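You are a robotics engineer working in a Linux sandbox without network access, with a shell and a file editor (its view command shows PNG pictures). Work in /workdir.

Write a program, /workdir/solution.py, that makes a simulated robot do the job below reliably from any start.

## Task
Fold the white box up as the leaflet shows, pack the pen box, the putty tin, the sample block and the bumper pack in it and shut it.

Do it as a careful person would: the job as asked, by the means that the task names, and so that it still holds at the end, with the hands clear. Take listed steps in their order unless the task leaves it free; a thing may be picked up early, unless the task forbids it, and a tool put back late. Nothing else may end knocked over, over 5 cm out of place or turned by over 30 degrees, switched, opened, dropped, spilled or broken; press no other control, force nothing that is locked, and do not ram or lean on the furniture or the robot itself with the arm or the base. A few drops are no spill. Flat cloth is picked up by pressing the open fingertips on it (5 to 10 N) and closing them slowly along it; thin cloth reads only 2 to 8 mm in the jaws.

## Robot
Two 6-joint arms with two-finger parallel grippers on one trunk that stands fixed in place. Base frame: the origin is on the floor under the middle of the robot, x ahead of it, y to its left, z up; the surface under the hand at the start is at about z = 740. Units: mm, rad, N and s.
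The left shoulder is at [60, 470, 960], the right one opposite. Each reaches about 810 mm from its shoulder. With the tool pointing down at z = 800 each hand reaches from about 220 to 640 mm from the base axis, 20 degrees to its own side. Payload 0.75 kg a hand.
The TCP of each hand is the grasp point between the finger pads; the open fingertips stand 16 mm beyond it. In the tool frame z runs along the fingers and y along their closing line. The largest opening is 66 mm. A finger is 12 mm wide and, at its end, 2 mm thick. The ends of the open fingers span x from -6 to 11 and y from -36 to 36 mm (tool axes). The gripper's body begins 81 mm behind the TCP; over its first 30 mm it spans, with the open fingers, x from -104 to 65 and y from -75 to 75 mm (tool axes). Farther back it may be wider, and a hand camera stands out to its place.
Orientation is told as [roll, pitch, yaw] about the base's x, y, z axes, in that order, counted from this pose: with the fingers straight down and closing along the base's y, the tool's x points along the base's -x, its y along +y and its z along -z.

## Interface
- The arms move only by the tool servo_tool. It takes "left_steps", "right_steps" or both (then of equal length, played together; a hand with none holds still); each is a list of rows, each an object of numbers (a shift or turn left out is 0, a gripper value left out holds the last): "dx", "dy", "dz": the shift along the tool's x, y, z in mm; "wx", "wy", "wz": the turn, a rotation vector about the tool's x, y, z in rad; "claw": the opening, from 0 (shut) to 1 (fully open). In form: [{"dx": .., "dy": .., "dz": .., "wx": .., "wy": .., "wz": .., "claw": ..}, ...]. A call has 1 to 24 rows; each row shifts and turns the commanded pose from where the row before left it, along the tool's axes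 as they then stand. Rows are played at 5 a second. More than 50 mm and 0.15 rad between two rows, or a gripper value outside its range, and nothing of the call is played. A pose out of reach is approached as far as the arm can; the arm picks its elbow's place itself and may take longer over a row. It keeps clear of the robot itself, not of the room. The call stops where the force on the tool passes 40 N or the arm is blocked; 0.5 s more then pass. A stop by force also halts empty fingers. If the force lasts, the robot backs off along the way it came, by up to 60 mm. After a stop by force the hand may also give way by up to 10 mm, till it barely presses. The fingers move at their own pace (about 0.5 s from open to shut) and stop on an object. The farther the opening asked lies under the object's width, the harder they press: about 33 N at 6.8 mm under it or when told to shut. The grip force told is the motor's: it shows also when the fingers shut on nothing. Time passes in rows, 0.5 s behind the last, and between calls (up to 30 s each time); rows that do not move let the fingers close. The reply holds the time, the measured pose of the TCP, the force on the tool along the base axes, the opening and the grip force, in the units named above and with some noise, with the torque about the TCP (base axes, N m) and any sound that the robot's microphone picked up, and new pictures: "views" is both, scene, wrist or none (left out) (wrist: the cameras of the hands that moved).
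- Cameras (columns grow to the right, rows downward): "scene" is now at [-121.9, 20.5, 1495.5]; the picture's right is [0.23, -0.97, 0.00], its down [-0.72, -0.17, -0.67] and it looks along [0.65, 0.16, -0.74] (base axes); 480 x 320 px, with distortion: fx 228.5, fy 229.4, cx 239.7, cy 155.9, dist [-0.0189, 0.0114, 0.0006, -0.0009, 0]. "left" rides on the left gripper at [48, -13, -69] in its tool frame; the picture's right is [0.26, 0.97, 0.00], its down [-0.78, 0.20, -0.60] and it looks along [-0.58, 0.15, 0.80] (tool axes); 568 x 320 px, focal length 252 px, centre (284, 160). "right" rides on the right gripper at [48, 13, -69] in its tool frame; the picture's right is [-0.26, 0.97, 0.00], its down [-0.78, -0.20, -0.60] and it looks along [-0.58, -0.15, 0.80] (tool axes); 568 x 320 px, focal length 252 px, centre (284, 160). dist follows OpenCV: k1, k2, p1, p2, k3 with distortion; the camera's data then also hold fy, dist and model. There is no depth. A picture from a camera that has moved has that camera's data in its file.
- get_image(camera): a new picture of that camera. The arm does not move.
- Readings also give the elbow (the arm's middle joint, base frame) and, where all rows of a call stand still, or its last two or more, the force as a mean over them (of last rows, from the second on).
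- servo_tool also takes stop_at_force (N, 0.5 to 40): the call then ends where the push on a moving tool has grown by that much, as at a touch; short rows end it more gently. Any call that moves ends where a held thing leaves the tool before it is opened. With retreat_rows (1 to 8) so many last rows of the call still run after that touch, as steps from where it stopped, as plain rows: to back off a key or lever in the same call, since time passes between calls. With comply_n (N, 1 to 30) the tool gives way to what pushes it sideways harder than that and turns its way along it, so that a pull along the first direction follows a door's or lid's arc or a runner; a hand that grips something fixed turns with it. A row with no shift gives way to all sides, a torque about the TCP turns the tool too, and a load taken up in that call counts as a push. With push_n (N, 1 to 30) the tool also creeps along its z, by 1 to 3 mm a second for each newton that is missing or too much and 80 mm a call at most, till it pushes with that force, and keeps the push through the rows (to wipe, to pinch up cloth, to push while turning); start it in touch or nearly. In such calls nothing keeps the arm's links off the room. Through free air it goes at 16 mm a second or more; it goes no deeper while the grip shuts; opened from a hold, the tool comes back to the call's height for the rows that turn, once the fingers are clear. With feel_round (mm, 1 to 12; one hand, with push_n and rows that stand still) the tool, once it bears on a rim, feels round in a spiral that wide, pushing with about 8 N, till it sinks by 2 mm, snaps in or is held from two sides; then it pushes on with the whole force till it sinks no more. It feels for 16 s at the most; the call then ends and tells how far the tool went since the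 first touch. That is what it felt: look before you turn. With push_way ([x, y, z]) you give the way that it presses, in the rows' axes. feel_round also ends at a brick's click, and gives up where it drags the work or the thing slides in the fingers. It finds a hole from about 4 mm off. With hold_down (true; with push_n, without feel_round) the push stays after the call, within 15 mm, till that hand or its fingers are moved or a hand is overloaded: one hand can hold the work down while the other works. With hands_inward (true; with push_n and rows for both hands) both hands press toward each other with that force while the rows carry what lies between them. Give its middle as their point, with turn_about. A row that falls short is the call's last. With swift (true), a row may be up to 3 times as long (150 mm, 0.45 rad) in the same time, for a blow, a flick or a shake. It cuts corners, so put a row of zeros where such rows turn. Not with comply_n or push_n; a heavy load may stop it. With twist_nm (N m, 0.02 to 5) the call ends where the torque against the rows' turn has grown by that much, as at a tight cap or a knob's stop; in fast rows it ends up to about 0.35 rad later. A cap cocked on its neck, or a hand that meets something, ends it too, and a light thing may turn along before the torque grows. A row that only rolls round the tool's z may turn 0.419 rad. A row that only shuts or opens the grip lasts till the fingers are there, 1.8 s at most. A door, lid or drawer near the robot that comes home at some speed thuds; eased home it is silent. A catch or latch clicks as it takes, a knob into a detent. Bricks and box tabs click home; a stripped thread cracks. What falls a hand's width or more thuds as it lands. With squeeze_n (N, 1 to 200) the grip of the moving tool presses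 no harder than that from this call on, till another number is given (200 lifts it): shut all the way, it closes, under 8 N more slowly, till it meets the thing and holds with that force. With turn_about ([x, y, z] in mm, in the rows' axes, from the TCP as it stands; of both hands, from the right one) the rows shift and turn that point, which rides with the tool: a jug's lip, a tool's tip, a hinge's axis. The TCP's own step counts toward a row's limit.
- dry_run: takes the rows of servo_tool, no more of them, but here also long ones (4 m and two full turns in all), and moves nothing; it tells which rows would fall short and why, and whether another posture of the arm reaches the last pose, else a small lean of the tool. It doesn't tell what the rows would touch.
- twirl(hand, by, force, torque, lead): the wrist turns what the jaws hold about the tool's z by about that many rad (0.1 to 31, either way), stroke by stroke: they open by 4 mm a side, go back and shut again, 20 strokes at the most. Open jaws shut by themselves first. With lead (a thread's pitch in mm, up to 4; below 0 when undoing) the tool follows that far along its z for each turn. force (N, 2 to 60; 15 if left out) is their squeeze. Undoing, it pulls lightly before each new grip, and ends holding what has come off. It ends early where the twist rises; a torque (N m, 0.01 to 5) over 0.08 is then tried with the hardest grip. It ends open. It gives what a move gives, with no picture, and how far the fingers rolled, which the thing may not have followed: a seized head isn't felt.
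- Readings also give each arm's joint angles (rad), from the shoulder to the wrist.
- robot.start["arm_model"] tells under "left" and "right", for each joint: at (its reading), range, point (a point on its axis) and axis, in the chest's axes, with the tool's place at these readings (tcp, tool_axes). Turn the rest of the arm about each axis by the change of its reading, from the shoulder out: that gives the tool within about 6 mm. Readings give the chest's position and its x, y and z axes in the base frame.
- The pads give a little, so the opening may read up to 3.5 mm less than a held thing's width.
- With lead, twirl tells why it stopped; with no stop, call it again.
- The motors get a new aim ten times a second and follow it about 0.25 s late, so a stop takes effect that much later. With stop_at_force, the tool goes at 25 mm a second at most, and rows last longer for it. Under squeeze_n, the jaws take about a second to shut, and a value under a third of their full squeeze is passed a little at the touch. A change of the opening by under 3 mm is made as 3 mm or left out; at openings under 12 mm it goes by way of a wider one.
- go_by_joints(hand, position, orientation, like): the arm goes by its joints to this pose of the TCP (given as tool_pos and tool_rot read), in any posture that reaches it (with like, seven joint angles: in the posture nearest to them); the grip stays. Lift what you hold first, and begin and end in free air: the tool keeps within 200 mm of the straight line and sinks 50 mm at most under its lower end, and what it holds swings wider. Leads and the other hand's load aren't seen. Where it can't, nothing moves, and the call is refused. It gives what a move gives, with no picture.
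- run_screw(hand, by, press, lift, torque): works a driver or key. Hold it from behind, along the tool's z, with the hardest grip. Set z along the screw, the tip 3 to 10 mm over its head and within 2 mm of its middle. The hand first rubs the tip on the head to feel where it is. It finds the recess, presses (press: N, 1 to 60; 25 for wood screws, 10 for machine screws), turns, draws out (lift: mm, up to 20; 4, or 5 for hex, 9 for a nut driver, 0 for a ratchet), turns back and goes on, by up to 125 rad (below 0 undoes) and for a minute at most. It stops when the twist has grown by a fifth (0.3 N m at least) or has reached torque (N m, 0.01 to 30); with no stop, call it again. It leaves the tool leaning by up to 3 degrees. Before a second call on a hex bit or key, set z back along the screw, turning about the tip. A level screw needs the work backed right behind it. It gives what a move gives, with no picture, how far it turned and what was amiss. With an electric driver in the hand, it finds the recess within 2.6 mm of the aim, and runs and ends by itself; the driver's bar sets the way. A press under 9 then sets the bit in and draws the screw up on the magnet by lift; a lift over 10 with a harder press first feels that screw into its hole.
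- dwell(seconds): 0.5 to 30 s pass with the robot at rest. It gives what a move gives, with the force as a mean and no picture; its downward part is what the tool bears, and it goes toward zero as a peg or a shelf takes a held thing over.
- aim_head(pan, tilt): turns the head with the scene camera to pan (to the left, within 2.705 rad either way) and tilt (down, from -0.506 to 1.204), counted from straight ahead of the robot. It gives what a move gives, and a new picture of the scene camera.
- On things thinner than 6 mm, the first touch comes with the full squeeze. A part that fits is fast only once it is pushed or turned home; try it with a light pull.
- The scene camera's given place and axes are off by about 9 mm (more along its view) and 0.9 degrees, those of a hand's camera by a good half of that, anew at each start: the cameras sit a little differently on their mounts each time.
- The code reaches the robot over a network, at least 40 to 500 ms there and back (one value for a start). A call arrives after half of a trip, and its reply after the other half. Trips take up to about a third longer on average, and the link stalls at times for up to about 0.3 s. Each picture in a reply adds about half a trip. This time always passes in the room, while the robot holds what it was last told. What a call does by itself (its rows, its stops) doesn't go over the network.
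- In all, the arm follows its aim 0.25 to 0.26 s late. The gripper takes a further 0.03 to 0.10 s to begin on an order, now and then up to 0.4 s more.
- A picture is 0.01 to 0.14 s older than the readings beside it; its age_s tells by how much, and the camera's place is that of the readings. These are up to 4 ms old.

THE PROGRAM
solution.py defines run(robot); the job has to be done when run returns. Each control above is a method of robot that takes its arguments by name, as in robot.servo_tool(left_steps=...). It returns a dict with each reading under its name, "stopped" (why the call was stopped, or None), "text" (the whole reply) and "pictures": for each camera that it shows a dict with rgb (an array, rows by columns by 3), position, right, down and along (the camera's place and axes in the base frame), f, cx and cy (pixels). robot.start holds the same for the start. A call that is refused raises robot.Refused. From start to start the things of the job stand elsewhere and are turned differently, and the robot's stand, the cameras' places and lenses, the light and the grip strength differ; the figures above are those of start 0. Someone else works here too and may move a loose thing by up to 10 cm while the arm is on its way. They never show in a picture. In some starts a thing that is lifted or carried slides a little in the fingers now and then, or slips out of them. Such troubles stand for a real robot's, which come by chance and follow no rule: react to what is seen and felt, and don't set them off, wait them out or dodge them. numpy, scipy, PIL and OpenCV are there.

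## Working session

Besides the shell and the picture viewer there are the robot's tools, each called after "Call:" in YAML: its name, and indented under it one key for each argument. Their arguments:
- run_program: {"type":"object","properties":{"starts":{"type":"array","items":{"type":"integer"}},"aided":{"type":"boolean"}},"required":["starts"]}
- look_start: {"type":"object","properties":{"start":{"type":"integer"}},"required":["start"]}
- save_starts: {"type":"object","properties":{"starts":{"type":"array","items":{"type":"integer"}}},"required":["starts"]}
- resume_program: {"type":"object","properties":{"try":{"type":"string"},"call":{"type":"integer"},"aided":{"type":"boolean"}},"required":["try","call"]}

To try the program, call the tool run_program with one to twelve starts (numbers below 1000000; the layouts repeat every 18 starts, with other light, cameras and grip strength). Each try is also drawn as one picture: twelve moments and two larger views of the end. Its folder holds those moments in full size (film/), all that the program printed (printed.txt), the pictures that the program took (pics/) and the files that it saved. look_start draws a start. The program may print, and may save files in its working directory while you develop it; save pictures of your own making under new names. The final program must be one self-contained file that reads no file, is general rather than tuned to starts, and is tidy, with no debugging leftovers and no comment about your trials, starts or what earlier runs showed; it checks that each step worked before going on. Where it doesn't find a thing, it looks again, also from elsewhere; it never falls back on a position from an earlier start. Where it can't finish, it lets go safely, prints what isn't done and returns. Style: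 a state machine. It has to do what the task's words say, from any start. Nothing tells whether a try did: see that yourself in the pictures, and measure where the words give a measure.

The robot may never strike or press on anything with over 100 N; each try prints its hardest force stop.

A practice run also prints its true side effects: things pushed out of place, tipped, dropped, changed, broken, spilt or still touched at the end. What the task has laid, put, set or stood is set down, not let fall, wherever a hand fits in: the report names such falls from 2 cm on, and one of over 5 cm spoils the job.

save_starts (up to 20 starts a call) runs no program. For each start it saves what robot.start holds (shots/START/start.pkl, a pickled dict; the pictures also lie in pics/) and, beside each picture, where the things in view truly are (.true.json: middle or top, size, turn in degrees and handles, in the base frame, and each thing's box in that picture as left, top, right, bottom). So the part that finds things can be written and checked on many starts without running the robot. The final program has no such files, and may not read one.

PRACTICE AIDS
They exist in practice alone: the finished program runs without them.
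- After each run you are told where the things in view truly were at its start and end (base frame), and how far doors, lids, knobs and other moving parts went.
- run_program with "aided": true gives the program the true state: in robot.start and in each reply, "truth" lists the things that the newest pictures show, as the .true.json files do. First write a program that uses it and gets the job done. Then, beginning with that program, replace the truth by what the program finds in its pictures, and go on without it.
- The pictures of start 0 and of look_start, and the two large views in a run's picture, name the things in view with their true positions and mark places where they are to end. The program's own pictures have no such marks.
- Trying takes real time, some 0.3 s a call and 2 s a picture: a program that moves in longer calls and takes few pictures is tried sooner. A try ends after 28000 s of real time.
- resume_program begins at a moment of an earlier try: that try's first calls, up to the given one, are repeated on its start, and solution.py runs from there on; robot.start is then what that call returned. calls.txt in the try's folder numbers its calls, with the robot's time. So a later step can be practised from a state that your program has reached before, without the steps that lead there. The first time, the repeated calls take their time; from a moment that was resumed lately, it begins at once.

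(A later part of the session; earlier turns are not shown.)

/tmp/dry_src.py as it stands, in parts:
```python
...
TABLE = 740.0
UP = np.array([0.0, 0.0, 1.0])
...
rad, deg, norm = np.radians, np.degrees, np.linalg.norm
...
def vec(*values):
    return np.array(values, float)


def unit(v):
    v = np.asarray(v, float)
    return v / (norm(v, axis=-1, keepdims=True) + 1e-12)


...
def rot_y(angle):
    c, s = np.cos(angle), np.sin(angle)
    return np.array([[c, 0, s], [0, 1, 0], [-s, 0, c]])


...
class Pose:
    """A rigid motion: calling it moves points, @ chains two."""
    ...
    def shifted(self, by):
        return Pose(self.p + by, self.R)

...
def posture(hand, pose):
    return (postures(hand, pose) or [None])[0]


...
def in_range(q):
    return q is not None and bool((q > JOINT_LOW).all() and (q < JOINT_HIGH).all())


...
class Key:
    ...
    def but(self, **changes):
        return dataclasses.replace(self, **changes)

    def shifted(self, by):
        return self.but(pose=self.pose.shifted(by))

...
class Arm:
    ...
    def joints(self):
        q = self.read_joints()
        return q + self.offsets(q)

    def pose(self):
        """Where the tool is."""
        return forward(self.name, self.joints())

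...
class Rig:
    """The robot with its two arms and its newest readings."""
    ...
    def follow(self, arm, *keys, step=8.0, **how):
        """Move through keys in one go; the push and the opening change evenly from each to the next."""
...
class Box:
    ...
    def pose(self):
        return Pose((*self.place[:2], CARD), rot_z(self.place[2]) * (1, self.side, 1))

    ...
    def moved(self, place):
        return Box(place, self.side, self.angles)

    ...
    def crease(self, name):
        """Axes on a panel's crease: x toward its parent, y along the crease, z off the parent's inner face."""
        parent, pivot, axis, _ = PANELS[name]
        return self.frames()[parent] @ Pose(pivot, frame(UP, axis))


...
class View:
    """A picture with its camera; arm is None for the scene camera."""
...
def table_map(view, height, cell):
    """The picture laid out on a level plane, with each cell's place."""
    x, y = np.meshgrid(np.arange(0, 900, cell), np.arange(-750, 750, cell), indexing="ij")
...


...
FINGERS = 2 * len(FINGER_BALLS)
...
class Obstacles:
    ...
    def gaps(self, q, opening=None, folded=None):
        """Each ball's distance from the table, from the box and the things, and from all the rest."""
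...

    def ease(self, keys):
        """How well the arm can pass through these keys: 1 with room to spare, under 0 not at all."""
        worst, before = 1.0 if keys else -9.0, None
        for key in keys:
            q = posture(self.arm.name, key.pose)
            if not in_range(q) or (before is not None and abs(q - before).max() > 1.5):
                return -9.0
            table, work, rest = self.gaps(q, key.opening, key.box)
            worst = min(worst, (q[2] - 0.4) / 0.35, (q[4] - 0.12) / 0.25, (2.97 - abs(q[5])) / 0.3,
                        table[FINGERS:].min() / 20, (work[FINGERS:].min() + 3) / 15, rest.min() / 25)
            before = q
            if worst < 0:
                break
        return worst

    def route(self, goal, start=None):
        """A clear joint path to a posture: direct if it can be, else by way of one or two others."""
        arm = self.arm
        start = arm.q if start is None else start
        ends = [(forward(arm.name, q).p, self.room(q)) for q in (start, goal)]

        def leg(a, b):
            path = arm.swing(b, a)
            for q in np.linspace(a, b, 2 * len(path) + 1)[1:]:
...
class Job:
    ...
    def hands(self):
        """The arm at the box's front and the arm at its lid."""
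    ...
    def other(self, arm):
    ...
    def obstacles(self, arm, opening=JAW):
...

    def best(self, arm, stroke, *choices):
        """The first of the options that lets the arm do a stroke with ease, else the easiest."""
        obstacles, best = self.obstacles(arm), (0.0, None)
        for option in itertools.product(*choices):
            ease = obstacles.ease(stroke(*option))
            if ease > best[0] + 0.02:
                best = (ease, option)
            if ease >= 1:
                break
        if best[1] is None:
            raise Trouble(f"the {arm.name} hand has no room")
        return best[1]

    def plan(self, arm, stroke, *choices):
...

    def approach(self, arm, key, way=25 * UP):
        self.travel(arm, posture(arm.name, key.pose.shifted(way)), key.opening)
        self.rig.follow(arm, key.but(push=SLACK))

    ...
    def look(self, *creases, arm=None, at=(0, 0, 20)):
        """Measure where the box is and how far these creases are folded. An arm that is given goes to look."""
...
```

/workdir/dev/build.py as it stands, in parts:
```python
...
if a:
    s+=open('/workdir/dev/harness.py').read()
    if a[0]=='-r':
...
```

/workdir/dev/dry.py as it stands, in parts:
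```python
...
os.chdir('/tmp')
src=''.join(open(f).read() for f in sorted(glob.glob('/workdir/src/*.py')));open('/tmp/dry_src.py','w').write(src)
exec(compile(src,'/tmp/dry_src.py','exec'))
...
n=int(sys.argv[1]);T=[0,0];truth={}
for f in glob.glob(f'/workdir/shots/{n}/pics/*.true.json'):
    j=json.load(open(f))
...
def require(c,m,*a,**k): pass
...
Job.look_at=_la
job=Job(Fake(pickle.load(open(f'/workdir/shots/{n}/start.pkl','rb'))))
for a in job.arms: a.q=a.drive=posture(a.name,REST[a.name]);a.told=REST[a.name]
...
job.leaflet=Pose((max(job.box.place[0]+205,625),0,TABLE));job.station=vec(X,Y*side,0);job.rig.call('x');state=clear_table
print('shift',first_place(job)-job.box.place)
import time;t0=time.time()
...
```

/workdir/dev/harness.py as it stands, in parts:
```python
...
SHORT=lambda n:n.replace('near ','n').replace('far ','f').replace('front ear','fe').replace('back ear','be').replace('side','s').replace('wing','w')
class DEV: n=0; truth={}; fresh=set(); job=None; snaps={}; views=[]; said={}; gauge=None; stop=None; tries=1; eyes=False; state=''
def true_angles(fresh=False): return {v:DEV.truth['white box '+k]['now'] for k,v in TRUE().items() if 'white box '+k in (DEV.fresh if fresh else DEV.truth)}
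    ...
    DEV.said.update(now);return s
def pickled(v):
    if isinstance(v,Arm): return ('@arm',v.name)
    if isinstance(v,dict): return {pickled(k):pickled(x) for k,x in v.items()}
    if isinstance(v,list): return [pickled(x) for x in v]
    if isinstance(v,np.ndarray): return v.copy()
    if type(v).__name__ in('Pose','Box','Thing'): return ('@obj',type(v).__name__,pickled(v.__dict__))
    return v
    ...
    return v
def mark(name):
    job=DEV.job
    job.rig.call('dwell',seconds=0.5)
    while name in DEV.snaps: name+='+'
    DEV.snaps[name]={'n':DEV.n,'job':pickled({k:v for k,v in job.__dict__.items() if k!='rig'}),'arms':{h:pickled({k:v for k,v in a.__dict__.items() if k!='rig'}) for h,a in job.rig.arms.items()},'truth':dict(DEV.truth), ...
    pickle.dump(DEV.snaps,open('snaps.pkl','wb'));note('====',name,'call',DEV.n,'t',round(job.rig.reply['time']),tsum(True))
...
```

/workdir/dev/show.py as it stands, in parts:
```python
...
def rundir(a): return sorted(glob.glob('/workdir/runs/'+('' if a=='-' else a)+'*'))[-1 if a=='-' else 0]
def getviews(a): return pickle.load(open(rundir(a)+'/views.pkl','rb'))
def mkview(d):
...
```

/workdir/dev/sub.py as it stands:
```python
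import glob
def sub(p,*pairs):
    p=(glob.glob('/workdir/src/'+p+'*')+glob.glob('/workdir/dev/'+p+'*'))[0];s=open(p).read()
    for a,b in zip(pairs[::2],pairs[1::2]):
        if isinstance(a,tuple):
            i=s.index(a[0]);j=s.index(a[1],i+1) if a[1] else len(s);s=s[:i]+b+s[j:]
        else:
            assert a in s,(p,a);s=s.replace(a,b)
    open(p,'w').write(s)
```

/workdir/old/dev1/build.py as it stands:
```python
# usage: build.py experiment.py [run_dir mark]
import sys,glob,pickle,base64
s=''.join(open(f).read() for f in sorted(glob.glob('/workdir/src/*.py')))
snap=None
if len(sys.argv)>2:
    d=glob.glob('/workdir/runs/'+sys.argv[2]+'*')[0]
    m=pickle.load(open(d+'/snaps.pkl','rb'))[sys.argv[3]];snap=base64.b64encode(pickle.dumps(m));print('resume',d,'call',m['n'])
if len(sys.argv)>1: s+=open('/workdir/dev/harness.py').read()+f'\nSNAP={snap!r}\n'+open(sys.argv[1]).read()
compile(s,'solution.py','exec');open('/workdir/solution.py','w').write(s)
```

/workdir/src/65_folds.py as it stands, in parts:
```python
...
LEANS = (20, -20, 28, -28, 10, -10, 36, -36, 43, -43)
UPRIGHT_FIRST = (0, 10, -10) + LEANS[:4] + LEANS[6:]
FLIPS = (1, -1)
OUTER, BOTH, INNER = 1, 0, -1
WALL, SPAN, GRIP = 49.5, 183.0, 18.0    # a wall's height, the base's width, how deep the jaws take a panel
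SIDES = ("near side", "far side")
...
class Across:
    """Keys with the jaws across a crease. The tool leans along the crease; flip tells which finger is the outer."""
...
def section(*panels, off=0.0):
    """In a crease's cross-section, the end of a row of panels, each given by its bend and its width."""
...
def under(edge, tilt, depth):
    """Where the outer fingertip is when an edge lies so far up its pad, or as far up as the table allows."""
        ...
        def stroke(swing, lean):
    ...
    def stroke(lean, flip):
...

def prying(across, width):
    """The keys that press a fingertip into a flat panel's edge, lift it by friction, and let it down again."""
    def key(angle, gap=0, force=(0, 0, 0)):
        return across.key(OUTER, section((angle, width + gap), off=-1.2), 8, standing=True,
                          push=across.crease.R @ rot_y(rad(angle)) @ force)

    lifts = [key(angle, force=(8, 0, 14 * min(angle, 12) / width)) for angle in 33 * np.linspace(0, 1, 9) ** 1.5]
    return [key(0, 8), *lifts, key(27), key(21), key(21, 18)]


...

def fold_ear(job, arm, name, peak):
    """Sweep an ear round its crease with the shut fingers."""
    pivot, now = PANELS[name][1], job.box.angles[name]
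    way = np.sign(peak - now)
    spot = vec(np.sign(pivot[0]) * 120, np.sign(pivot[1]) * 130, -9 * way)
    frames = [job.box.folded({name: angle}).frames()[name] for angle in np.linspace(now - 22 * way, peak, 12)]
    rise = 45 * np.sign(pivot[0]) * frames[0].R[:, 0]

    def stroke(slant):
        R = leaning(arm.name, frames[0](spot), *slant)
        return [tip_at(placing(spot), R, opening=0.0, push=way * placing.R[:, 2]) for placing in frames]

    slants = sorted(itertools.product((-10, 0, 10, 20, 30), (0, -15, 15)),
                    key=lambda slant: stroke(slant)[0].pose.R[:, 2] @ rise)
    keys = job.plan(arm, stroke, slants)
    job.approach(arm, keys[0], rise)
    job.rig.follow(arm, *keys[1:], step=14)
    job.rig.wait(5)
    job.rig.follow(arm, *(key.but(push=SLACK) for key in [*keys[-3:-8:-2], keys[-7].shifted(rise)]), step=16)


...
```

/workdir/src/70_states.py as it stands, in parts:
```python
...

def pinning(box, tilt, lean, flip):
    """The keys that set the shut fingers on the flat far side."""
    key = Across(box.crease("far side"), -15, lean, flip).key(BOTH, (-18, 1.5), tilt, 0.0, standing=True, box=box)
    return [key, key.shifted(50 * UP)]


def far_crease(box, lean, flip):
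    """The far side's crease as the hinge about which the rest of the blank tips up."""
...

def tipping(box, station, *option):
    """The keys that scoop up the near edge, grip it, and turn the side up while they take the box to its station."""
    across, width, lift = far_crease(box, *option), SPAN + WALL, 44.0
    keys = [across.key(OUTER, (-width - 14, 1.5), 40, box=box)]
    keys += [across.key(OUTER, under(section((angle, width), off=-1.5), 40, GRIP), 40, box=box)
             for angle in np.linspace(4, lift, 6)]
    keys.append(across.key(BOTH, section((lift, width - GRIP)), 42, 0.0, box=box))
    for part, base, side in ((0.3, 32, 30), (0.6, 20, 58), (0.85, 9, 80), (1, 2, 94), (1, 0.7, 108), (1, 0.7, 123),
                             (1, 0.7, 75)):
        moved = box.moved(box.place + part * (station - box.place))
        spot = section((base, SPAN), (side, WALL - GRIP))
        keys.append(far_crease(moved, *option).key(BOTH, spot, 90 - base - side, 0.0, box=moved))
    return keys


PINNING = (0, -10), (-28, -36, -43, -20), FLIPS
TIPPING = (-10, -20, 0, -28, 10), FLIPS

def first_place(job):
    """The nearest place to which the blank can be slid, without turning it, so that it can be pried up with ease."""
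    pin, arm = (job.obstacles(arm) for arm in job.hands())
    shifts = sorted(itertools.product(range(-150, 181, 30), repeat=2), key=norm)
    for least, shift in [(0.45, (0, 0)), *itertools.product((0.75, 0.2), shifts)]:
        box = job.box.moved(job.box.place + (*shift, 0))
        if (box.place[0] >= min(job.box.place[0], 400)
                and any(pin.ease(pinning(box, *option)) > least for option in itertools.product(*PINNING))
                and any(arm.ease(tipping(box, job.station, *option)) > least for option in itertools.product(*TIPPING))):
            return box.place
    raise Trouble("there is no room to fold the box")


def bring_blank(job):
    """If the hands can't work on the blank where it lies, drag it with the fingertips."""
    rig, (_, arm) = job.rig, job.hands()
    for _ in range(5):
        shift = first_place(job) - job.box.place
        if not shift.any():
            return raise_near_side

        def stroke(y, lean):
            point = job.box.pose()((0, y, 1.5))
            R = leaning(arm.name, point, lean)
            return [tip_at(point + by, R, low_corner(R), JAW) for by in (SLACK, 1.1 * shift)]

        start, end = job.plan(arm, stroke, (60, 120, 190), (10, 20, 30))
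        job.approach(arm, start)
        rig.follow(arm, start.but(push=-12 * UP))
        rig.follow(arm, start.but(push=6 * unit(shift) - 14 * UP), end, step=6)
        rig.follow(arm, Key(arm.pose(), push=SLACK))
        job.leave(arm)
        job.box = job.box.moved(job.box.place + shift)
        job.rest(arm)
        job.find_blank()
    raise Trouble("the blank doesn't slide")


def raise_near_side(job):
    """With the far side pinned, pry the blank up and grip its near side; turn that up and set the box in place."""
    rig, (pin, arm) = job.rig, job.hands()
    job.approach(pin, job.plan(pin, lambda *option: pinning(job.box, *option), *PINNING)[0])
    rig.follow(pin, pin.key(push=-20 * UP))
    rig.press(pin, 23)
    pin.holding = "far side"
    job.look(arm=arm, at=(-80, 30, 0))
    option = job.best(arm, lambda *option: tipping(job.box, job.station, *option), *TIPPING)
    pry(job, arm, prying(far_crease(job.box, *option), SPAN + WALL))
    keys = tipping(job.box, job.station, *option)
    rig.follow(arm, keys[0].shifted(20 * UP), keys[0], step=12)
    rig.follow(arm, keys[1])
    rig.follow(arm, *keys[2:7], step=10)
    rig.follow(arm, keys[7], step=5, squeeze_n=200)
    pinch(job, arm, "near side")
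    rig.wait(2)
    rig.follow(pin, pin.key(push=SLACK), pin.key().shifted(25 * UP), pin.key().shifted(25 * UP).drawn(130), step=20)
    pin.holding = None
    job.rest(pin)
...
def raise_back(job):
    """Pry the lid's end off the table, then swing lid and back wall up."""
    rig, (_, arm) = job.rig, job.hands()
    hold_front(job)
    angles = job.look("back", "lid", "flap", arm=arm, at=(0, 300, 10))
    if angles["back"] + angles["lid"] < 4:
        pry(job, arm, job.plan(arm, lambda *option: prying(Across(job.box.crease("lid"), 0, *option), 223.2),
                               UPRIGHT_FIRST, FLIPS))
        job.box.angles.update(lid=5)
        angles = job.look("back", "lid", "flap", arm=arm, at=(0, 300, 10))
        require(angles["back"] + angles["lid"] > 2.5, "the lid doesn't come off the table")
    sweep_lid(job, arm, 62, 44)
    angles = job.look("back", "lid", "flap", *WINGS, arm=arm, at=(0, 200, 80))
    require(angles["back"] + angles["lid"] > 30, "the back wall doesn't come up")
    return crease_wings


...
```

```bash
cd /workdir
cd dev; python3 - <<'E'
from sub import sub
sub('65_',('def prying(','def fold_ear'),'''def prying(across, width, box):
    """The keys that press a fingertip into a flat panel's edge, lift it by friction, and let it go again."""
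    def key(angle, gap=0, force=(0, 0, 0)):
        return across.key(OUTER, section((angle, width + gap), off=-1.2), 8, standing=True, box=box,
                          push=across.crease.R @ rot_y(rad(angle)) @ force)

    return [key(0, 8), *(key(angle, force=(7, 0, 0.7)) for angle in (0, 2, 6, 12, 18, 24, 30, 36)), key(24, 20)]


def pry(job, arm, keys):
    """Bend a crease so far that its panel stays a little off the table. It has to be quick, since the tip creeps."""
    rig, inward = job.rig, unit(keys[1].push * (1, 1, 0))
    job.approach(arm, keys[0].shifted(UP), 18 * UP)
    rig.follow(arm, keys[0].but(push=-6 * UP))
    edge = keys[1].shifted((arm.pose().p - keys[0].pose.p) * UP)
    rig.follow(arm, edge.but(push=9 * inward - 6 * UP), edge.but(push=7 * inward - 8 * UP))
    rig.follow(arm, *(key.shifted(arm.pose().p - keys[1].pose.p) for key in keys[1:]), step=30)


''')
sub('70_',('def tipping(','    for part, base, side'),'''def tipping(box, station, tilt, *option):
    """The keys that scoop up the near edge, grip it, and turn the side up while they take the box to its station."""
    across, width, lift = far_crease(box, *option), SPAN + WALL, 44.0
    keys = [across.key(OUTER, (-width - 14, 1.5), tilt, box=box)]
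    keys += [across.key(OUTER, under(section((angle, width), off=-1.5), tilt, GRIP), tilt, box=box)
             for angle, tilt in np.linspace((4, tilt), (lift, 40), 6)]
    keys.append(across.key(BOTH, section((lift, width - GRIP)), 42, 0.0, box=box))
''','TIPPING = (-10, -20, 0, -28, 10), FLIPS','''TIPPING = (36, 28), (-10, -20, 0, -28, 10, -36), FLIPS


def lifting(job, box, tilt, *option):
    """The keys of prying, then those of tipping."""
    return prying(far_crease(box, *option), SPAN + WALL, box) + tipping(box, job.station, tilt, *option)''',
'tipping(box, job.station, *option)) > least','lifting(job, box, *option)) > least',
('    option = job.best(arm, lambda *option: tipping','    rig.follow(arm, keys[0].shifted(20'),'''    keys = job.plan(arm, lambda *option: lifting(job, job.box, *option), *TIPPING)
    pry(job, arm, keys[:10])
    keys = keys[10:]
''','0, *option), 223.2),','0, *option), 223.2, job.box),')
E
cd ..; cat > dev/map1.py <<'E'
import sys;sys.argv=['x','3']
s=open('/workdir/dev/dry.py').read();exec(s[:s.index("print('shift'")])
job.things={};job.leaflet=None
pin,arm=(job.obstacles(a) for a in job.hands())
for yaw in (-38,-15,0,18,31):
    print('yaw',yaw,'  y:',*['%5d'%y for y in range(-160,101,40)])
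    for x in range(370,520,20):
        row=[]
        for y in range(-160,101,40):
            b=job.box.moved((x,y,rad(yaw)))
            e1=max(pin.ease(pinning(b,*o)) for o in itertools.product(*PINNING));e2=max(arm.ease(lifting(job,b,*o)) for o in itertools.product(*TIPPING))
            row.append('%2s/%-2s'%tuple('-' if e<0 else int(10*e) for e in(e1,e2)))
        print('      ',x,*row)
E
time python3 dev/map1.py
```

```text
yaw -38   y:  -160  -120   -80   -40     0    40    80
       370 10/5  10/5  10/4  10/4  10/4  10/4  10/4 
       390 10/3  10/5  10/5  10/4  10/4  10/4  10/4 
       410 10/0  10/5  10/5  10/4  10/5  10/7  10/8 
       430 10/-  10/5  10/5  10/5  10/6  10/8  10/9 
       450 10/-  10/1  10/7  10/7  10/7  10/8  10/9 
       470 10/-  10/-  10/6  10/8  10/8  10/9   9/9 
       490 10/-  10/-  10/1  10/9  10/9  10/9   9/9 
       510 10/-  10/-  10/-  10/6  10/10  9/9   -/9 
yaw -15   y:  -160  -120   -80   -40     0    40    80
       370 10/-  10/-  10/-  10/-  10/-  10/-  10/- 
       390 10/3  10/-  10/-  10/-  10/-  10/-  10/- 
       410 10/4  10/7  10/4  10/1  10/-  10/-   9/- 
       430 10/3  10/7  10/4  10/1  10/-  10/-   -/- 
       450 10/1  10/5  10/4  10/1  10/-   9/-   -/- 
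       470 10/0  10/2  10/5  10/2  10/-   -/-   -/1 
       490 10/-  10/2  10/5  10/4   9/3   -/1   -/1 
       510 10/-  10/1  10/2   9/4   -/4   -/4   -/1 
yaw 0   y:  -160  -120   -80   -40     0    40    80
       370 10/-  10/-  10/-  10/-  10/-  10/-   9/- 
       390 10/-  10/-  10/-  10/-  10/-  10/-   -/- 
       410 10/1  10/0  10/0  10/-  10/-   9/-   -/- 
       430 10/1  10/5  10/7  10/7  10/7   -/5   -/- 
       450 10/1  10/5  10/10 10/10  -/7   -/4   -/- 
       470 10/1  10/5  10/10  9/10  -/7   -/4   -/- 
       490 10/-  10/1   9/6   -/10  -/7   -/3   -/- 
       510 10/-   9/1   -/5   -/10  -/8   -/3   -/- 
yaw 18   y:  -160  -120   -80   -40     0    40    80
       370 10/-  10/-  10/-  10/-  10/-   -/-   -/- 
       390 10/-  10/-  10/-  10/-   -/-   -/-   -/- 
       410 10/-  10/-  10/-  10/-   -/-   -/-   -/- 
       430 10/1  10/4  10/5   -/5   -/5   -/5   -/5 
       450 10/1  10/5   -/8   -/10  -/10  -/10  -/10
       470 10/-   7/1   -/5   -/10  -/10  -/10  -/10
       490  7/-   -/1   -/5   -/10  -/10  -/10  -/10
       510  -/-   -/1   -/5   -/8   -/10  -/10  -/10
yaw 31   y:  -160  -120   -80   -40     0    40    80
       370 10/-  10/-  10/-  10/-   -/-   -/-   -/- 
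       390 10/-  10/-  10/-   -/-   -/-   -/-   -/- 
       410 10/-  10/-   9/0   -/2   -/2   -/2   -/2 
       430 10/-  10/-   -/5   -/10  -/10  -/10  -/10
       450 10/-   5/-   -/5   -/10  -/10  -/10  -/10
       470  7/-   -/-   -/5   -/10  -/10  -/10  -/10
       490  -/-   -/-   -/1   -/6   -/10  -/10  -/10
       510  -/-   -/-   -/1   -/5   -/10  -/10  -/10
real	1m19.175s
user	1m19.167s
sys	0m0.068s
```

```bash
cd /workdir/dev; python3 - <<'E'
from sub import sub
sub('70_',('def pinning(','def bring_blank'),'''def pinning(box, along, tilt, lean, flip):
    """The keys that set the shut fingers on the flat far side."""
    key = Across(box.crease("far side"), -along, lean, flip).key(BOTH, (-18, 1.5), tilt, 0.0, standing=True, box=box)
    return [key, key.shifted(50 * UP)]


def tipping(box, station, along, tilt, lean, flip):
    """The keys that pry the blank up about the far crease, scoop up its near edge and grip it,
    and turn the near side up while they take the box to its station."""
    def far_crease(box):
        return Across(box.crease("near side") @ Pose((SPAN, 0, 0)), along, lean, flip)

    across, width, lift = far_crease(box), SPAN + WALL, 44.0
    yield from prying(across, width, box)
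    yield across.key(OUTER, (-width - 14, 1.5), tilt, box=box)
    for angle, tilt in np.linspace((4, tilt), (lift, 40), 6):
        yield across.key(OUTER, under(section((angle, width), off=-1.5), tilt, GRIP), tilt, box=box)
    yield across.key(BOTH, section((lift, width - GRIP)), 42, 0.0, box=box)
    for part, base, side in ((0.3, 32, 30), (0.6, 20, 58), (0.85, 9, 80), (1, 2, 94), (1, 0.7, 108), (1, 0.7, 123),
                             (1, 0.7, 75)):
        moved = box.moved(box.place + part * (station - box.place))
        yield far_crease(moved).key(BOTH, section((base, SPAN), (side, WALL - GRIP)), 90 - base - side, 0.0, box=moved)


PINNING = (0, -10), LEANS[2:], FLIPS
TIPPING = (36, 28), UPRIGHT_FIRST[:-2], FLIPS


def lifting_plan(job, box):
    """The easiest way to lift the flat blank: its ease, the arm that pins it, and where along the sides."""
    best = (0.0, None, 0)
    for pin, along in itertools.product(job.hands(), (0, 30, -30, 60, -60)):
        ease = job.obstacles(pin).easiest(lambda *option: pinning(box, along, *option), PINNING)[0]
        if ease > best[0] + 0.1:
            ease = min(ease, job.obstacles(job.other(pin)).easiest(
                lambda *option: tipping(box, job.station, along, *option), TIPPING, best[0])[0])
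        if ease > best[0] + 0.1:
            best = (ease, pin, along)
    return best


''')
sub('50_',('    def ease(','    def route'),'''    def ease(self, keys, least=0.0):
        """How well the arm can pass through these keys: 1 with room to spare, under 0 not at all."""
        worst, before = 1.0 if keys else -9.0, None
        for key in keys:
            q = posture(self.arm.name, key.pose)
            if not in_range(q) or (before is not None and abs(q - before).max() > 1.5):
                return -9.0
            table, work, rest = self.gaps(q, key.opening, key.box)
            worst = min(worst, (q[2] - 0.4) / 0.35, (q[4] - 0.12) / 0.25, (2.97 - abs(q[5])) / 0.3,
                        table[FINGERS:].min() / 20, (work[FINGERS:].min() + 3) / 15, rest.min() / 25)
            before = q
            if worst < least:
                break
        return worst

    def easiest(self, stroke, choices, least=0.0):
        """Of a stroke's options, the first that is easy, else the easiest; with its ease."""
        best = (least, None)
        for option in itertools.product(*choices):
            ease = self.ease(stroke(*option), best[0])
            if ease > best[0] + 0.02:
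                best = (ease, option)
            if ease >= 1:
                break
        return best

''')
sub('60_',('    def best(','    def approach'),'''    def best(self, arm, stroke, *choices):
        _, option = self.obstacles(arm).easiest(stroke, choices)
        require(option, f"the {arm.name} hand has no room")
        return option

    def plan(self, arm, stroke, *choices):
        return list(stroke(*self.best(arm, stroke, *choices)))

''')
E
cd ..; cat > dev/map1.py <<'E'
import sys;Y=eval(sys.argv[1]);sys.argv=['x','3']
s=open('/workdir/dev/dry.py').read();exec(s[:s.index("print('shift'")].replace('X,Y=','X,Y_=').replace('Y*side','Y_*side'))
job.things={};job.leaflet=None
for yaw in Y:
    print('yaw%3d'%yaw,' y:',*['%7d'%y for y in range(-150,101,50)])
    for x in range(390,520,20):
        row=[]
        for y in range(-150,101,50):
            e,p,a=lifting_plan(job,job.box.moved((x,y,rad(yaw))))
            row.append('%2d%s%-4d'%(10*e,p.name[0],a) if p else '   -   ')
        print('      ',x,*row)
E
time (python3 dev/map1.py "(-38,-15,0)" > /tmp/a & python3 dev/map1.py "(8,18,31)" >/tmp/b; wait); cat /tmp/a /tmp/b
```

```text
yaw-38  y:    -150    -100     -50       0      50     100
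       390  5r0     6r0     5r0     7r-30   7r-30   8r-30 
       410  3r30    7r-30   7r-30   8r-30   8r30    9r30  
       430  2r60    8r-30   8r-30   8r60    9r30    9r30  
       450    -     8r60    8r-30   8r30    9r30    8r0   
       470    -     2r30    9r30    9r30    9r30    8r0   
       490    -       -     9r30    9r0     9r30    8r0   
       510    -       -     3r0    10r0     8r0     8r-30 
yaw-15  y:    -150    -100     -50       0      50     100
       390  4r60    3r60    1r60    1r60      -       -   
       410  7r60    9r60    9r60    6r30    4r30    1l30  
       430  7r60   10r60    9r60    7r30    6l0     3l0   
       450  6r60   10r60    8r30    6r30    1l60    8l-30 
       470  1r30    7r60    8r30    6r30      -     1l30  
       490  2r60    5r30    8r30    1r0       -       -   
       510  2r60    5r60    5r0     2r-30   3r-60     -   
yaw  0  y:    -150    -100     -50       0      50     100
       390    -       -       -       -       -       -   
       410  1r0     1r-30     -       -       -     1l30  
       430  7r60    7r0     7r0     7r0     7l0     7l0   
       450  6r60    9r30   10r0     9r0    10l0    10l-60 
       470  1r30    9r30   10r0     9l30   10l0     8l-30 
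       490  1r30    3r0     7r-30   5l60    5l30    3l0   
       510  1r30      -     1r-60     -     1l60      -   
yaw  8  y:    -150    -100     -50       0      50     100
       390    -       -       -       -       -       -   
       410    -     2r-60   2r-60   3l-60   3l-30   5l-60 
       430  4r30    6r0     8r-30   9l-30   9l-30   9l0   
       450  4r30   10r30   10r0    10l0    10l0    10l-60 
       470  2r60    6r0     8r-30  10l0    10l-30   8l-30 
       490  2r60      -       -     5l30    9l-30   6l-60 
       510    -       -       -     5l60    7l0     1l-30 
yaw 18  y:    -150    -100     -50       0      50     100
       390    -       -     1l-60   4l-60   4l-60   3l-30 
       410    -     2r-30   6l-30   9l-60   9l-60  10l-60 
       430  3r30    6r0     8r-30  10l-60  10l0    10l-60 
       450  2r60    6r0     3l0     8l-30  10l0    10l-60 
       470  2r60    1l30    3l0     8l-30  10l-60   6l-60 
       490    -     1l60    1l30    7l0     9l-30   5l-30 
       510    -       -     2l30    8l0     5l-30   5l-60 
yaw 31  y:    -150    -100     -50       0      50     100
       390  1l0     3l-30   6l-60   6l-60   8l-60   8l-60 
       410  2l0     2l0     6l-60   7l-30   8l-30   9l-60 
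       430  4l30    4r30    6l-60   7l-30   8l-30   7l-30 
       450  7l60    7l60    5l-30   7l-30   8l-30   6l-60 
       470  7l60    7l0     6l-30   7l-30   9l-60   5l-30 
       490  7l60    6l30    7l60    7l-30   9l-60   5l-60 
       510  5l60    7l30    7l0     8l-30   7l-30     -   
real	2m14.676s
user	4m20.180s
sys	0m0.172s
```

```bash
cd /workdir; ls shots | tr '\n' ' '; ls shots/3 shots/3/pics; cat > dev/off.py <<'E'
# offline helpers: exec(open('/workdir/dev/off.py').read())
import os,sys,glob,pickle,json,time
os.chdir('/tmp')
_s=''.join(open(f).read() for f in sorted(glob.glob('/workdir/src/*.py')));open('/tmp/off_src.py','w').write(_s)
exec(compile(_s,'/tmp/off_src.py','exec'))
_h=open('/workdir/dev/harness.py').read();exec(_h[_h.index('def pickled'):_h.index('def mark')]);exec(_h[_h.index('SHORT='):_h.index('class DEV')])
np.set_printoptions(precision=1,suppress=True,linewidth=200,legacy='1.25')
class Fake:
    def __init__(s,r): s.start=r
def shot(n):
    r=pickle.load(open(f'/workdir/shots/{n}/start.pkl','rb'));truth={}
    for f in glob.glob(f'/workdir/shots/{n}/pics/*.true.json'):
        j=json.load(open(f))
        for t in j if isinstance(j,list) else j['things']: truth[t['name']]=t
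    return r,truth
def records(run): return pickle.load(open(glob.glob(f'/workdir/runs/{run}*')[0]+'/views.pkl','rb'))
def as_view(d):
    arm=None
    if d['arm']:
        rig=Rig(Fake(d['reply']))
        for h,a in rig.arms.items(): a.errors=d['errors'][h];a.q=a.joints()
        arm=rig.arms[d['arm']]
    v=View({**d['cam'],'rgb':cv2.imdecode(d['png'],1)[...,::-1].copy()},arm,d['head']);v.d=d;return v
def sheet(ims,cols,name='a'):
    h=max(i.shape[0] for i in ims);w=max(i.shape[1] for i in ims);ims=[np.pad(np.uint8(i),((0,h-i.shape[0]),(0,w-i.shape[1]),(0,0))) for i in ims]
    ims+=[ims[0]*0]*(-len(ims)%cols)
    cv2.imwrite(f'/workdir/pics/{name}.png',np.vstack([np.hstack(ims[i:i+cols]) for i in range(0,len(ims),cols)])[...,::-1])
def label(im,t): im=np.ascontiguousarray(np.uint8(im));cv2.putText(im,str(t),(3,14),0,.45,(255,0,0),1);return im
E
cat > /tmp/t.py <<'E'
exec(open('/workdir/dev/off.py').read())
ims=[]
for n in range(18):
    r,t=shot(n);v=View(r['pictures']['scene'],None,np.zeros(6))
    c,p=table_map(v,TABLE,4.0);c=np.ascontiguousarray(np.uint8(c[::-1,::-1]))
    for x in (300,620): c[224-x//4,::3]=(0,0,255)
    ims.append(label(c,n))
sheet(ims,4)
E
python3 /tmp/t.py
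```

```text
0 1 10 11 12 13 14 15 16 17 2 3 4 5 6 7 8 9 shots/3:
pics
start.pkl

shots/3/pics:
000_left.json
000_left.png
000_left.true.json
000_right.json
000_right.png
000_right.true.json
000_scene.json
000_scene.png
000_scene.true.json
```

View /workdir/pics/a.png

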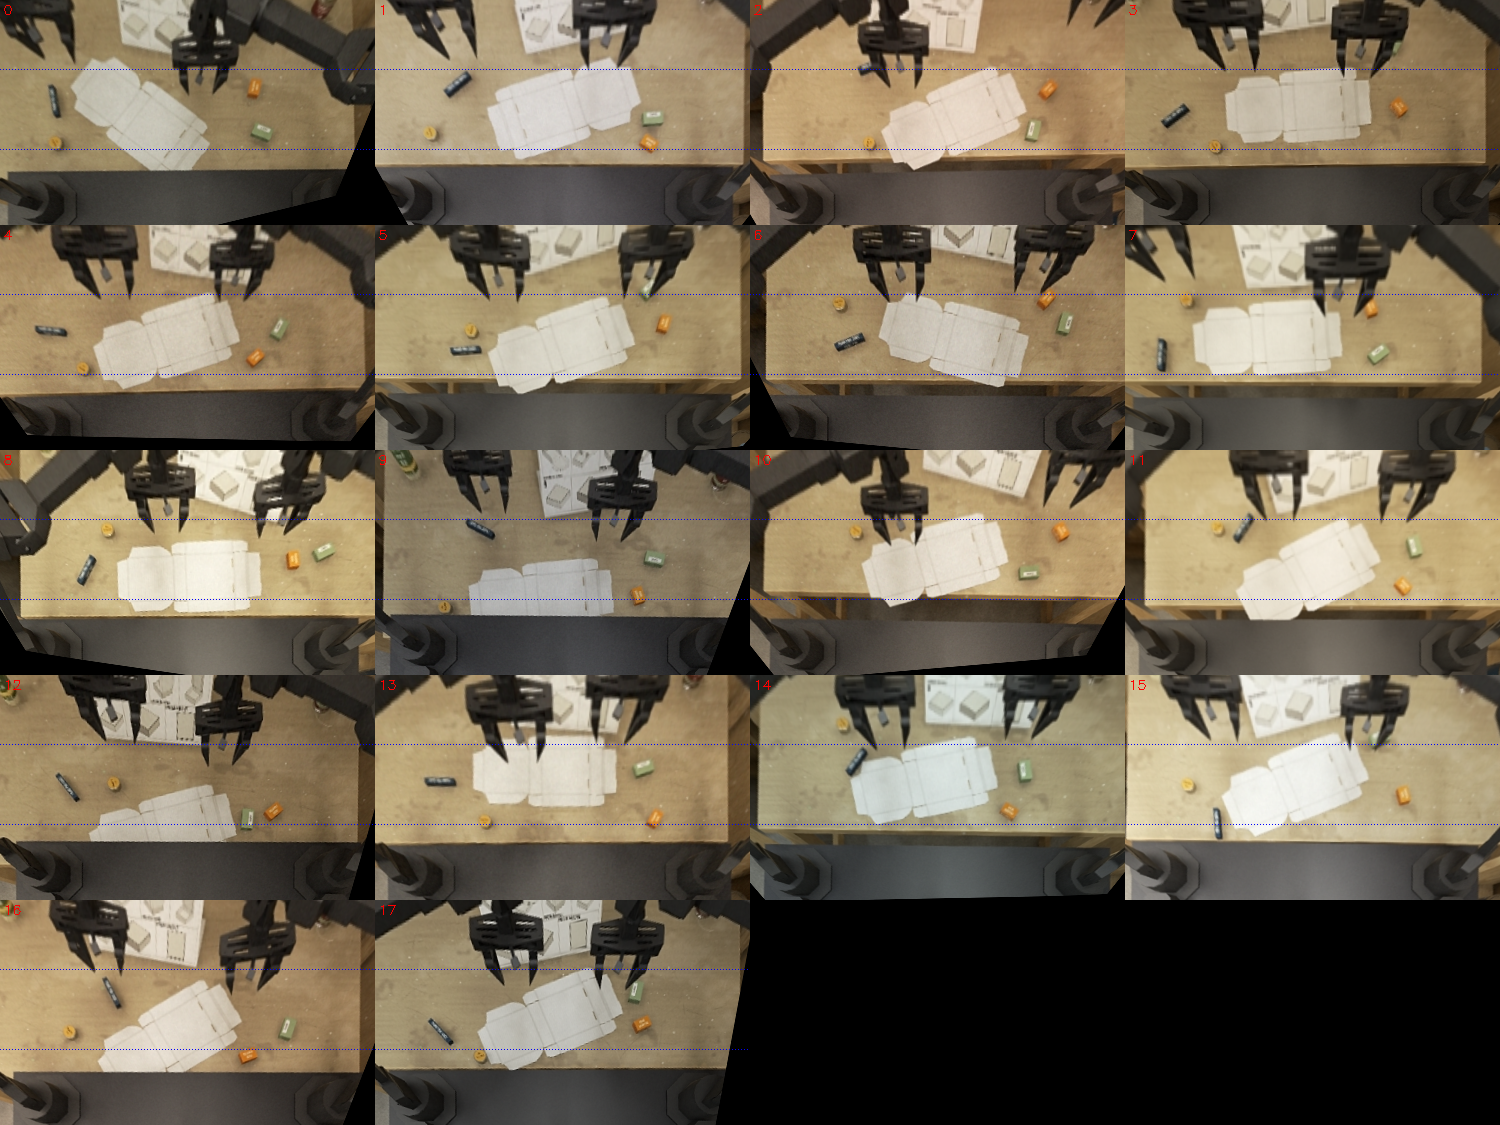

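```bash
cd /workdir/dev; python3 - <<'E'
from sub import sub
sub('70_',('def lifting_plan(','        def stroke(y, lean)'),'''def first_place(box):
    """A place near the blank's, and turned as it is, at which both hands can work on it."""
    x, _, yaw = box.place
    return vec(np.clip(x, np.interp(abs(deg(yaw)), (5, 18), (442, 415)), 470), np.clip(2.5 * deg(yaw), -35, 30), yaw)


def bring_blank(job):
    """Drag the flat blank with the fingertips to where it can be lifted."""
    rig, (_, arm) = job.rig, job.hands()
    for _ in range(5):
        shift = first_place(job.box) - job.box.place
        if abs(shift[0]) < 10 and abs(shift[1]) < 25:
            return raise_near_side

''','1.1 * shift','shift',
('    rig, (pin, arm) = job.rig, job.hands()\n','    rig.follow(pin, pin.key(push=-20'),'''    rig, best = job.rig, (0.0, None, None)
    for pin, along in itertools.product(job.hands(), (0, 30, -30, 60, -60)):
        pinned = functools.partial(pinning, job.box, along)
        tipped = functools.partial(tipping, job.box, job.station, along)
        ease, _ = job.obstacles(pin).easiest(pinned, PINNING)
        if ease > best[0] + 0.1:
            ease = min(ease, job.obstacles(job.other(pin)).easiest(tipped, TIPPING, best[0])[0])
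        if ease > best[0] + 0.1:
            best = (ease, pin, along)
    _, pin, along = best
    require(pin, "there is no room to lift the blank")
    arm = job.other(pin)
    job.approach(pin, job.plan(pin, functools.partial(pinning, job.box, along), *PINNING)[0])
''','lambda *option: lifting(job, job.box, *option)','functools.partial(tipping, job.box, job.station, along)',
'at=(-80, 30, 0)','at=(-80, along, 0)',
'''    angles = job.look(*SIDES, "far wing", arm=arm, at=(0, 50, 20))
''','''    angles = job.look(*SIDES, arm=arm)
    job.rest(arm)
''',', "far side": 22, "far wing": 15}',', "far side": 20}')
sub('10_','import itertools','import functools\nimport itertools')
sub('75_','first_place(job)','first_place(job.box)')
sub('dry','first_place(job)','first_place(job.box)',"stroke.__qualname__","getattr(stroke,'func',stroke).__qualname__","max(job.box.place[0]+205,625)","{9:632,12:620,16:640}.get(n,655)")
sub('harness',"stroke.__qualname__","getattr(stroke,'func',stroke).__qualname__")
E
cd ..; python3 dev/build.py -a; for j in 0 1; do (for i in $(seq $j 2 17); do echo $i $(python3 dev/dry.py $i 420 -15 2>&1 | tail -8 | cut -c1-70| tr -s ' '); done > /tmp/d$j) & done; wait; cat /tmp/d0 /tmp/d1 | sed 's/roll_front.//g; s/.<lambda>//g'
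```

```text
0 File "/tmp/dry_src.py", line 1282, in raise_near_side rig.follow(pin, pin.key(push=SLACK), pin.key().shifted(25 NOTES.md dev old pics runs shots solution.py src start0 UP), p ~~~~~~~~~~^^^^^^^^^^^^^^^^^^^^^^^^^^^^^^^^^^^^^^^^^^^^^^^^^^^^^^^^ File "/tmp/dry_src.py", line 366, in follow leg = arm.line_to(key.pose, step, q) File "/tmp/dry_src.py", line 311, in line_to raise Trouble(f"the {self.name} hand can't reach") Trouble: the right hand can't reach
2 shift [ 0. 169. 0.] r raising (-1,) 0.52 l poking (50, -30, -45) 0.34 r hold.stroke (45, 30) 0.51 l twist.stroke (-1, 25) 0.88 l plan_carry.stroke (14, 12, 180, 1, 180) 0.73 done [920.0000000000018, 394] 6.024130582809448
4 shift [ 0. 36. 0.] r raising (-1,) 0.52 l poking (50, -30, -45) 0.34 r hold.stroke (45, 30) 0.51 l twist.stroke (-1, 25) 0.88 done [961.6000000000022, 411] 6.412053823471069
6 shift [ 0. 112. 0.] l tipping (28, -10, -1) 0.61 r raising (-1,) 0.52 l poking (50, -30, -45) 0.34 r hold.stroke (45, 30) 0.51 l twist.stroke (-1, 25) 0.88 done [941.2000000000021, 406] 5.962950229644775
8 shift [55. 97. 0.] r raising (-1,) 0.52 l poking (50, -30, -45) 0.34 r hold.stroke (45, 30) 0.51 l twist.stroke (-1, 25) 0.88 done [949.2000000000021, 408] 5.608315706253052
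10 ^^^^^^^^^^^^^^^^^^^^^^^^^^^^^^^^^^^^^^^^^^^^^^^^^^ File "/tmp/dry_src.py", line 962, in plan return list(stroke(*self.best(arm, stroke, *choices))) ~~~~~~~~~^^^^^^^^^^^^^^^^^^^^^^^ File "/workdir/dev/dry.py", line 36, in b2 e=self.obstacles(arm).ease(stroke(*o)) ~~~~~~^^^^ TypeError: __main__.plan_carry.<locals>.stroke() argument after NOTES.md dev old pics runs shots solution.py src start0 must
12 shift [140.2 10. 0. ] r tipping (28, 10, 1) 0.84 r raising (-1,) 0.52 l poking (50, -30, -45) 0.34 r hold.stroke (45, 30) 0.51 l twist.stroke (-1, 15) 0.53 done [964.4000000000018, 418] 7.090162992477417
14 shift [-24. 53. 0.] r raising (-1,) 0.52 l poking (50, -30, -45) 0.34 r hold.stroke (45, 30) 0.51 l twist.stroke (-1, 25) 0.88 done [945.4000000000021, 408] 5.793489694595337
16 shift [26. 30. 0.] r tipping (28, 0, -1) 0.31 r raising (-1,) 0.52 l poking (50, -30, -45) 0.34 r hold.stroke (45, 30) 0.51 l twist.stroke (-1, 25) 0.51 done [973.400000000002, 421] 8.461033582687378
1 ^^^^^^^^^^^^^^^^^^^^^^^^^^^^^^^^^^^^^^^^^^^^^^^^^^ File "/tmp/dry_src.py", line 962, in plan return list(stroke(*self.best(arm, stroke, *choices))) ~~~~~~~~~^^^^^^^^^^^^^^^^^^^^^^^ File "/workdir/dev/dry.py", line 36, in b2 e=self.obstacles(arm).ease(stroke(*o)) ~~~~~~^^^^ TypeError: __main__.plan_carry.<locals>.stroke() argument after NOTES.md dev old pics runs shots solution.py src start0 must
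3 shift [ 0. 28.5 0. ] r raising (-1,) 0.52 l poking (50, -30, -45) 0.34 r hold.stroke (45, 30) 0.51 l twist.stroke (-1, 25) 0.88 done [928.0000000000018, 395] 6.038091659545898
5 shift [ 0. 113. 0.] r tipping (28, 10, 1) 0.87 r raising (-1,) 0.52 l poking (50, -30, -45) 0.34 r hold.stroke (45, 30) 0.51 l twist.stroke (-1, 25) 0.88 done [948.0000000000022, 407] 5.746264934539795
7 shift [ 0. -73. 0.] r raising (-1,) 0.52 l poking (50, -30, -45) 0.34 r hold.stroke (45, 30) 0.51 l twist.stroke (-1, 25) 0.88 done [938.2000000000018, 405] 6.493035793304443
9 shift [136.9 14. 0. ] r raising (-1,) 0.52 l poking (50, -30, -45) 0.34 r hold.stroke (45, 30) 0.51 l twist.stroke (-1, 15) 0.53 done [928.4000000000018, 394] 6.386762857437134
11 shift [ 0. 83. 0.] r raising (-1,) 0.52 l poking (50, -30, -45) 0.34 r hold.stroke (45, 30) 0.51 l twist.stroke (-1, 25) 0.88 done [915.6000000000017, 393] 6.652261018753052
13 shift [-42. 27. 0.] r raising (-1,) 0.52 l poking (50, -30, -45) 0.34 r hold.stroke (45, 30) 0.51 l twist.stroke (-1, 25) 0.88 done [961.4000000000021, 409] 6.052600860595703
15 shift [-12. 57. 0.] r raising (-1,) 0.52 l poking (50, -30, -45) 0.34 r hold.stroke (45, 30) 0.51 l twist.stroke (-1, 25) 0.88 done [914.2000000000016, 393] 6.0782575607299805
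17 shift [ 0. 65. 0.] r raising (-1,) 0.52 l poking (50, -30, -45) 0.34 r hold.stroke (45, 30) 0.51 l twist.stroke (-1, 25) 0.88 done [953.800000000002, 410] 6.585754871368408
```

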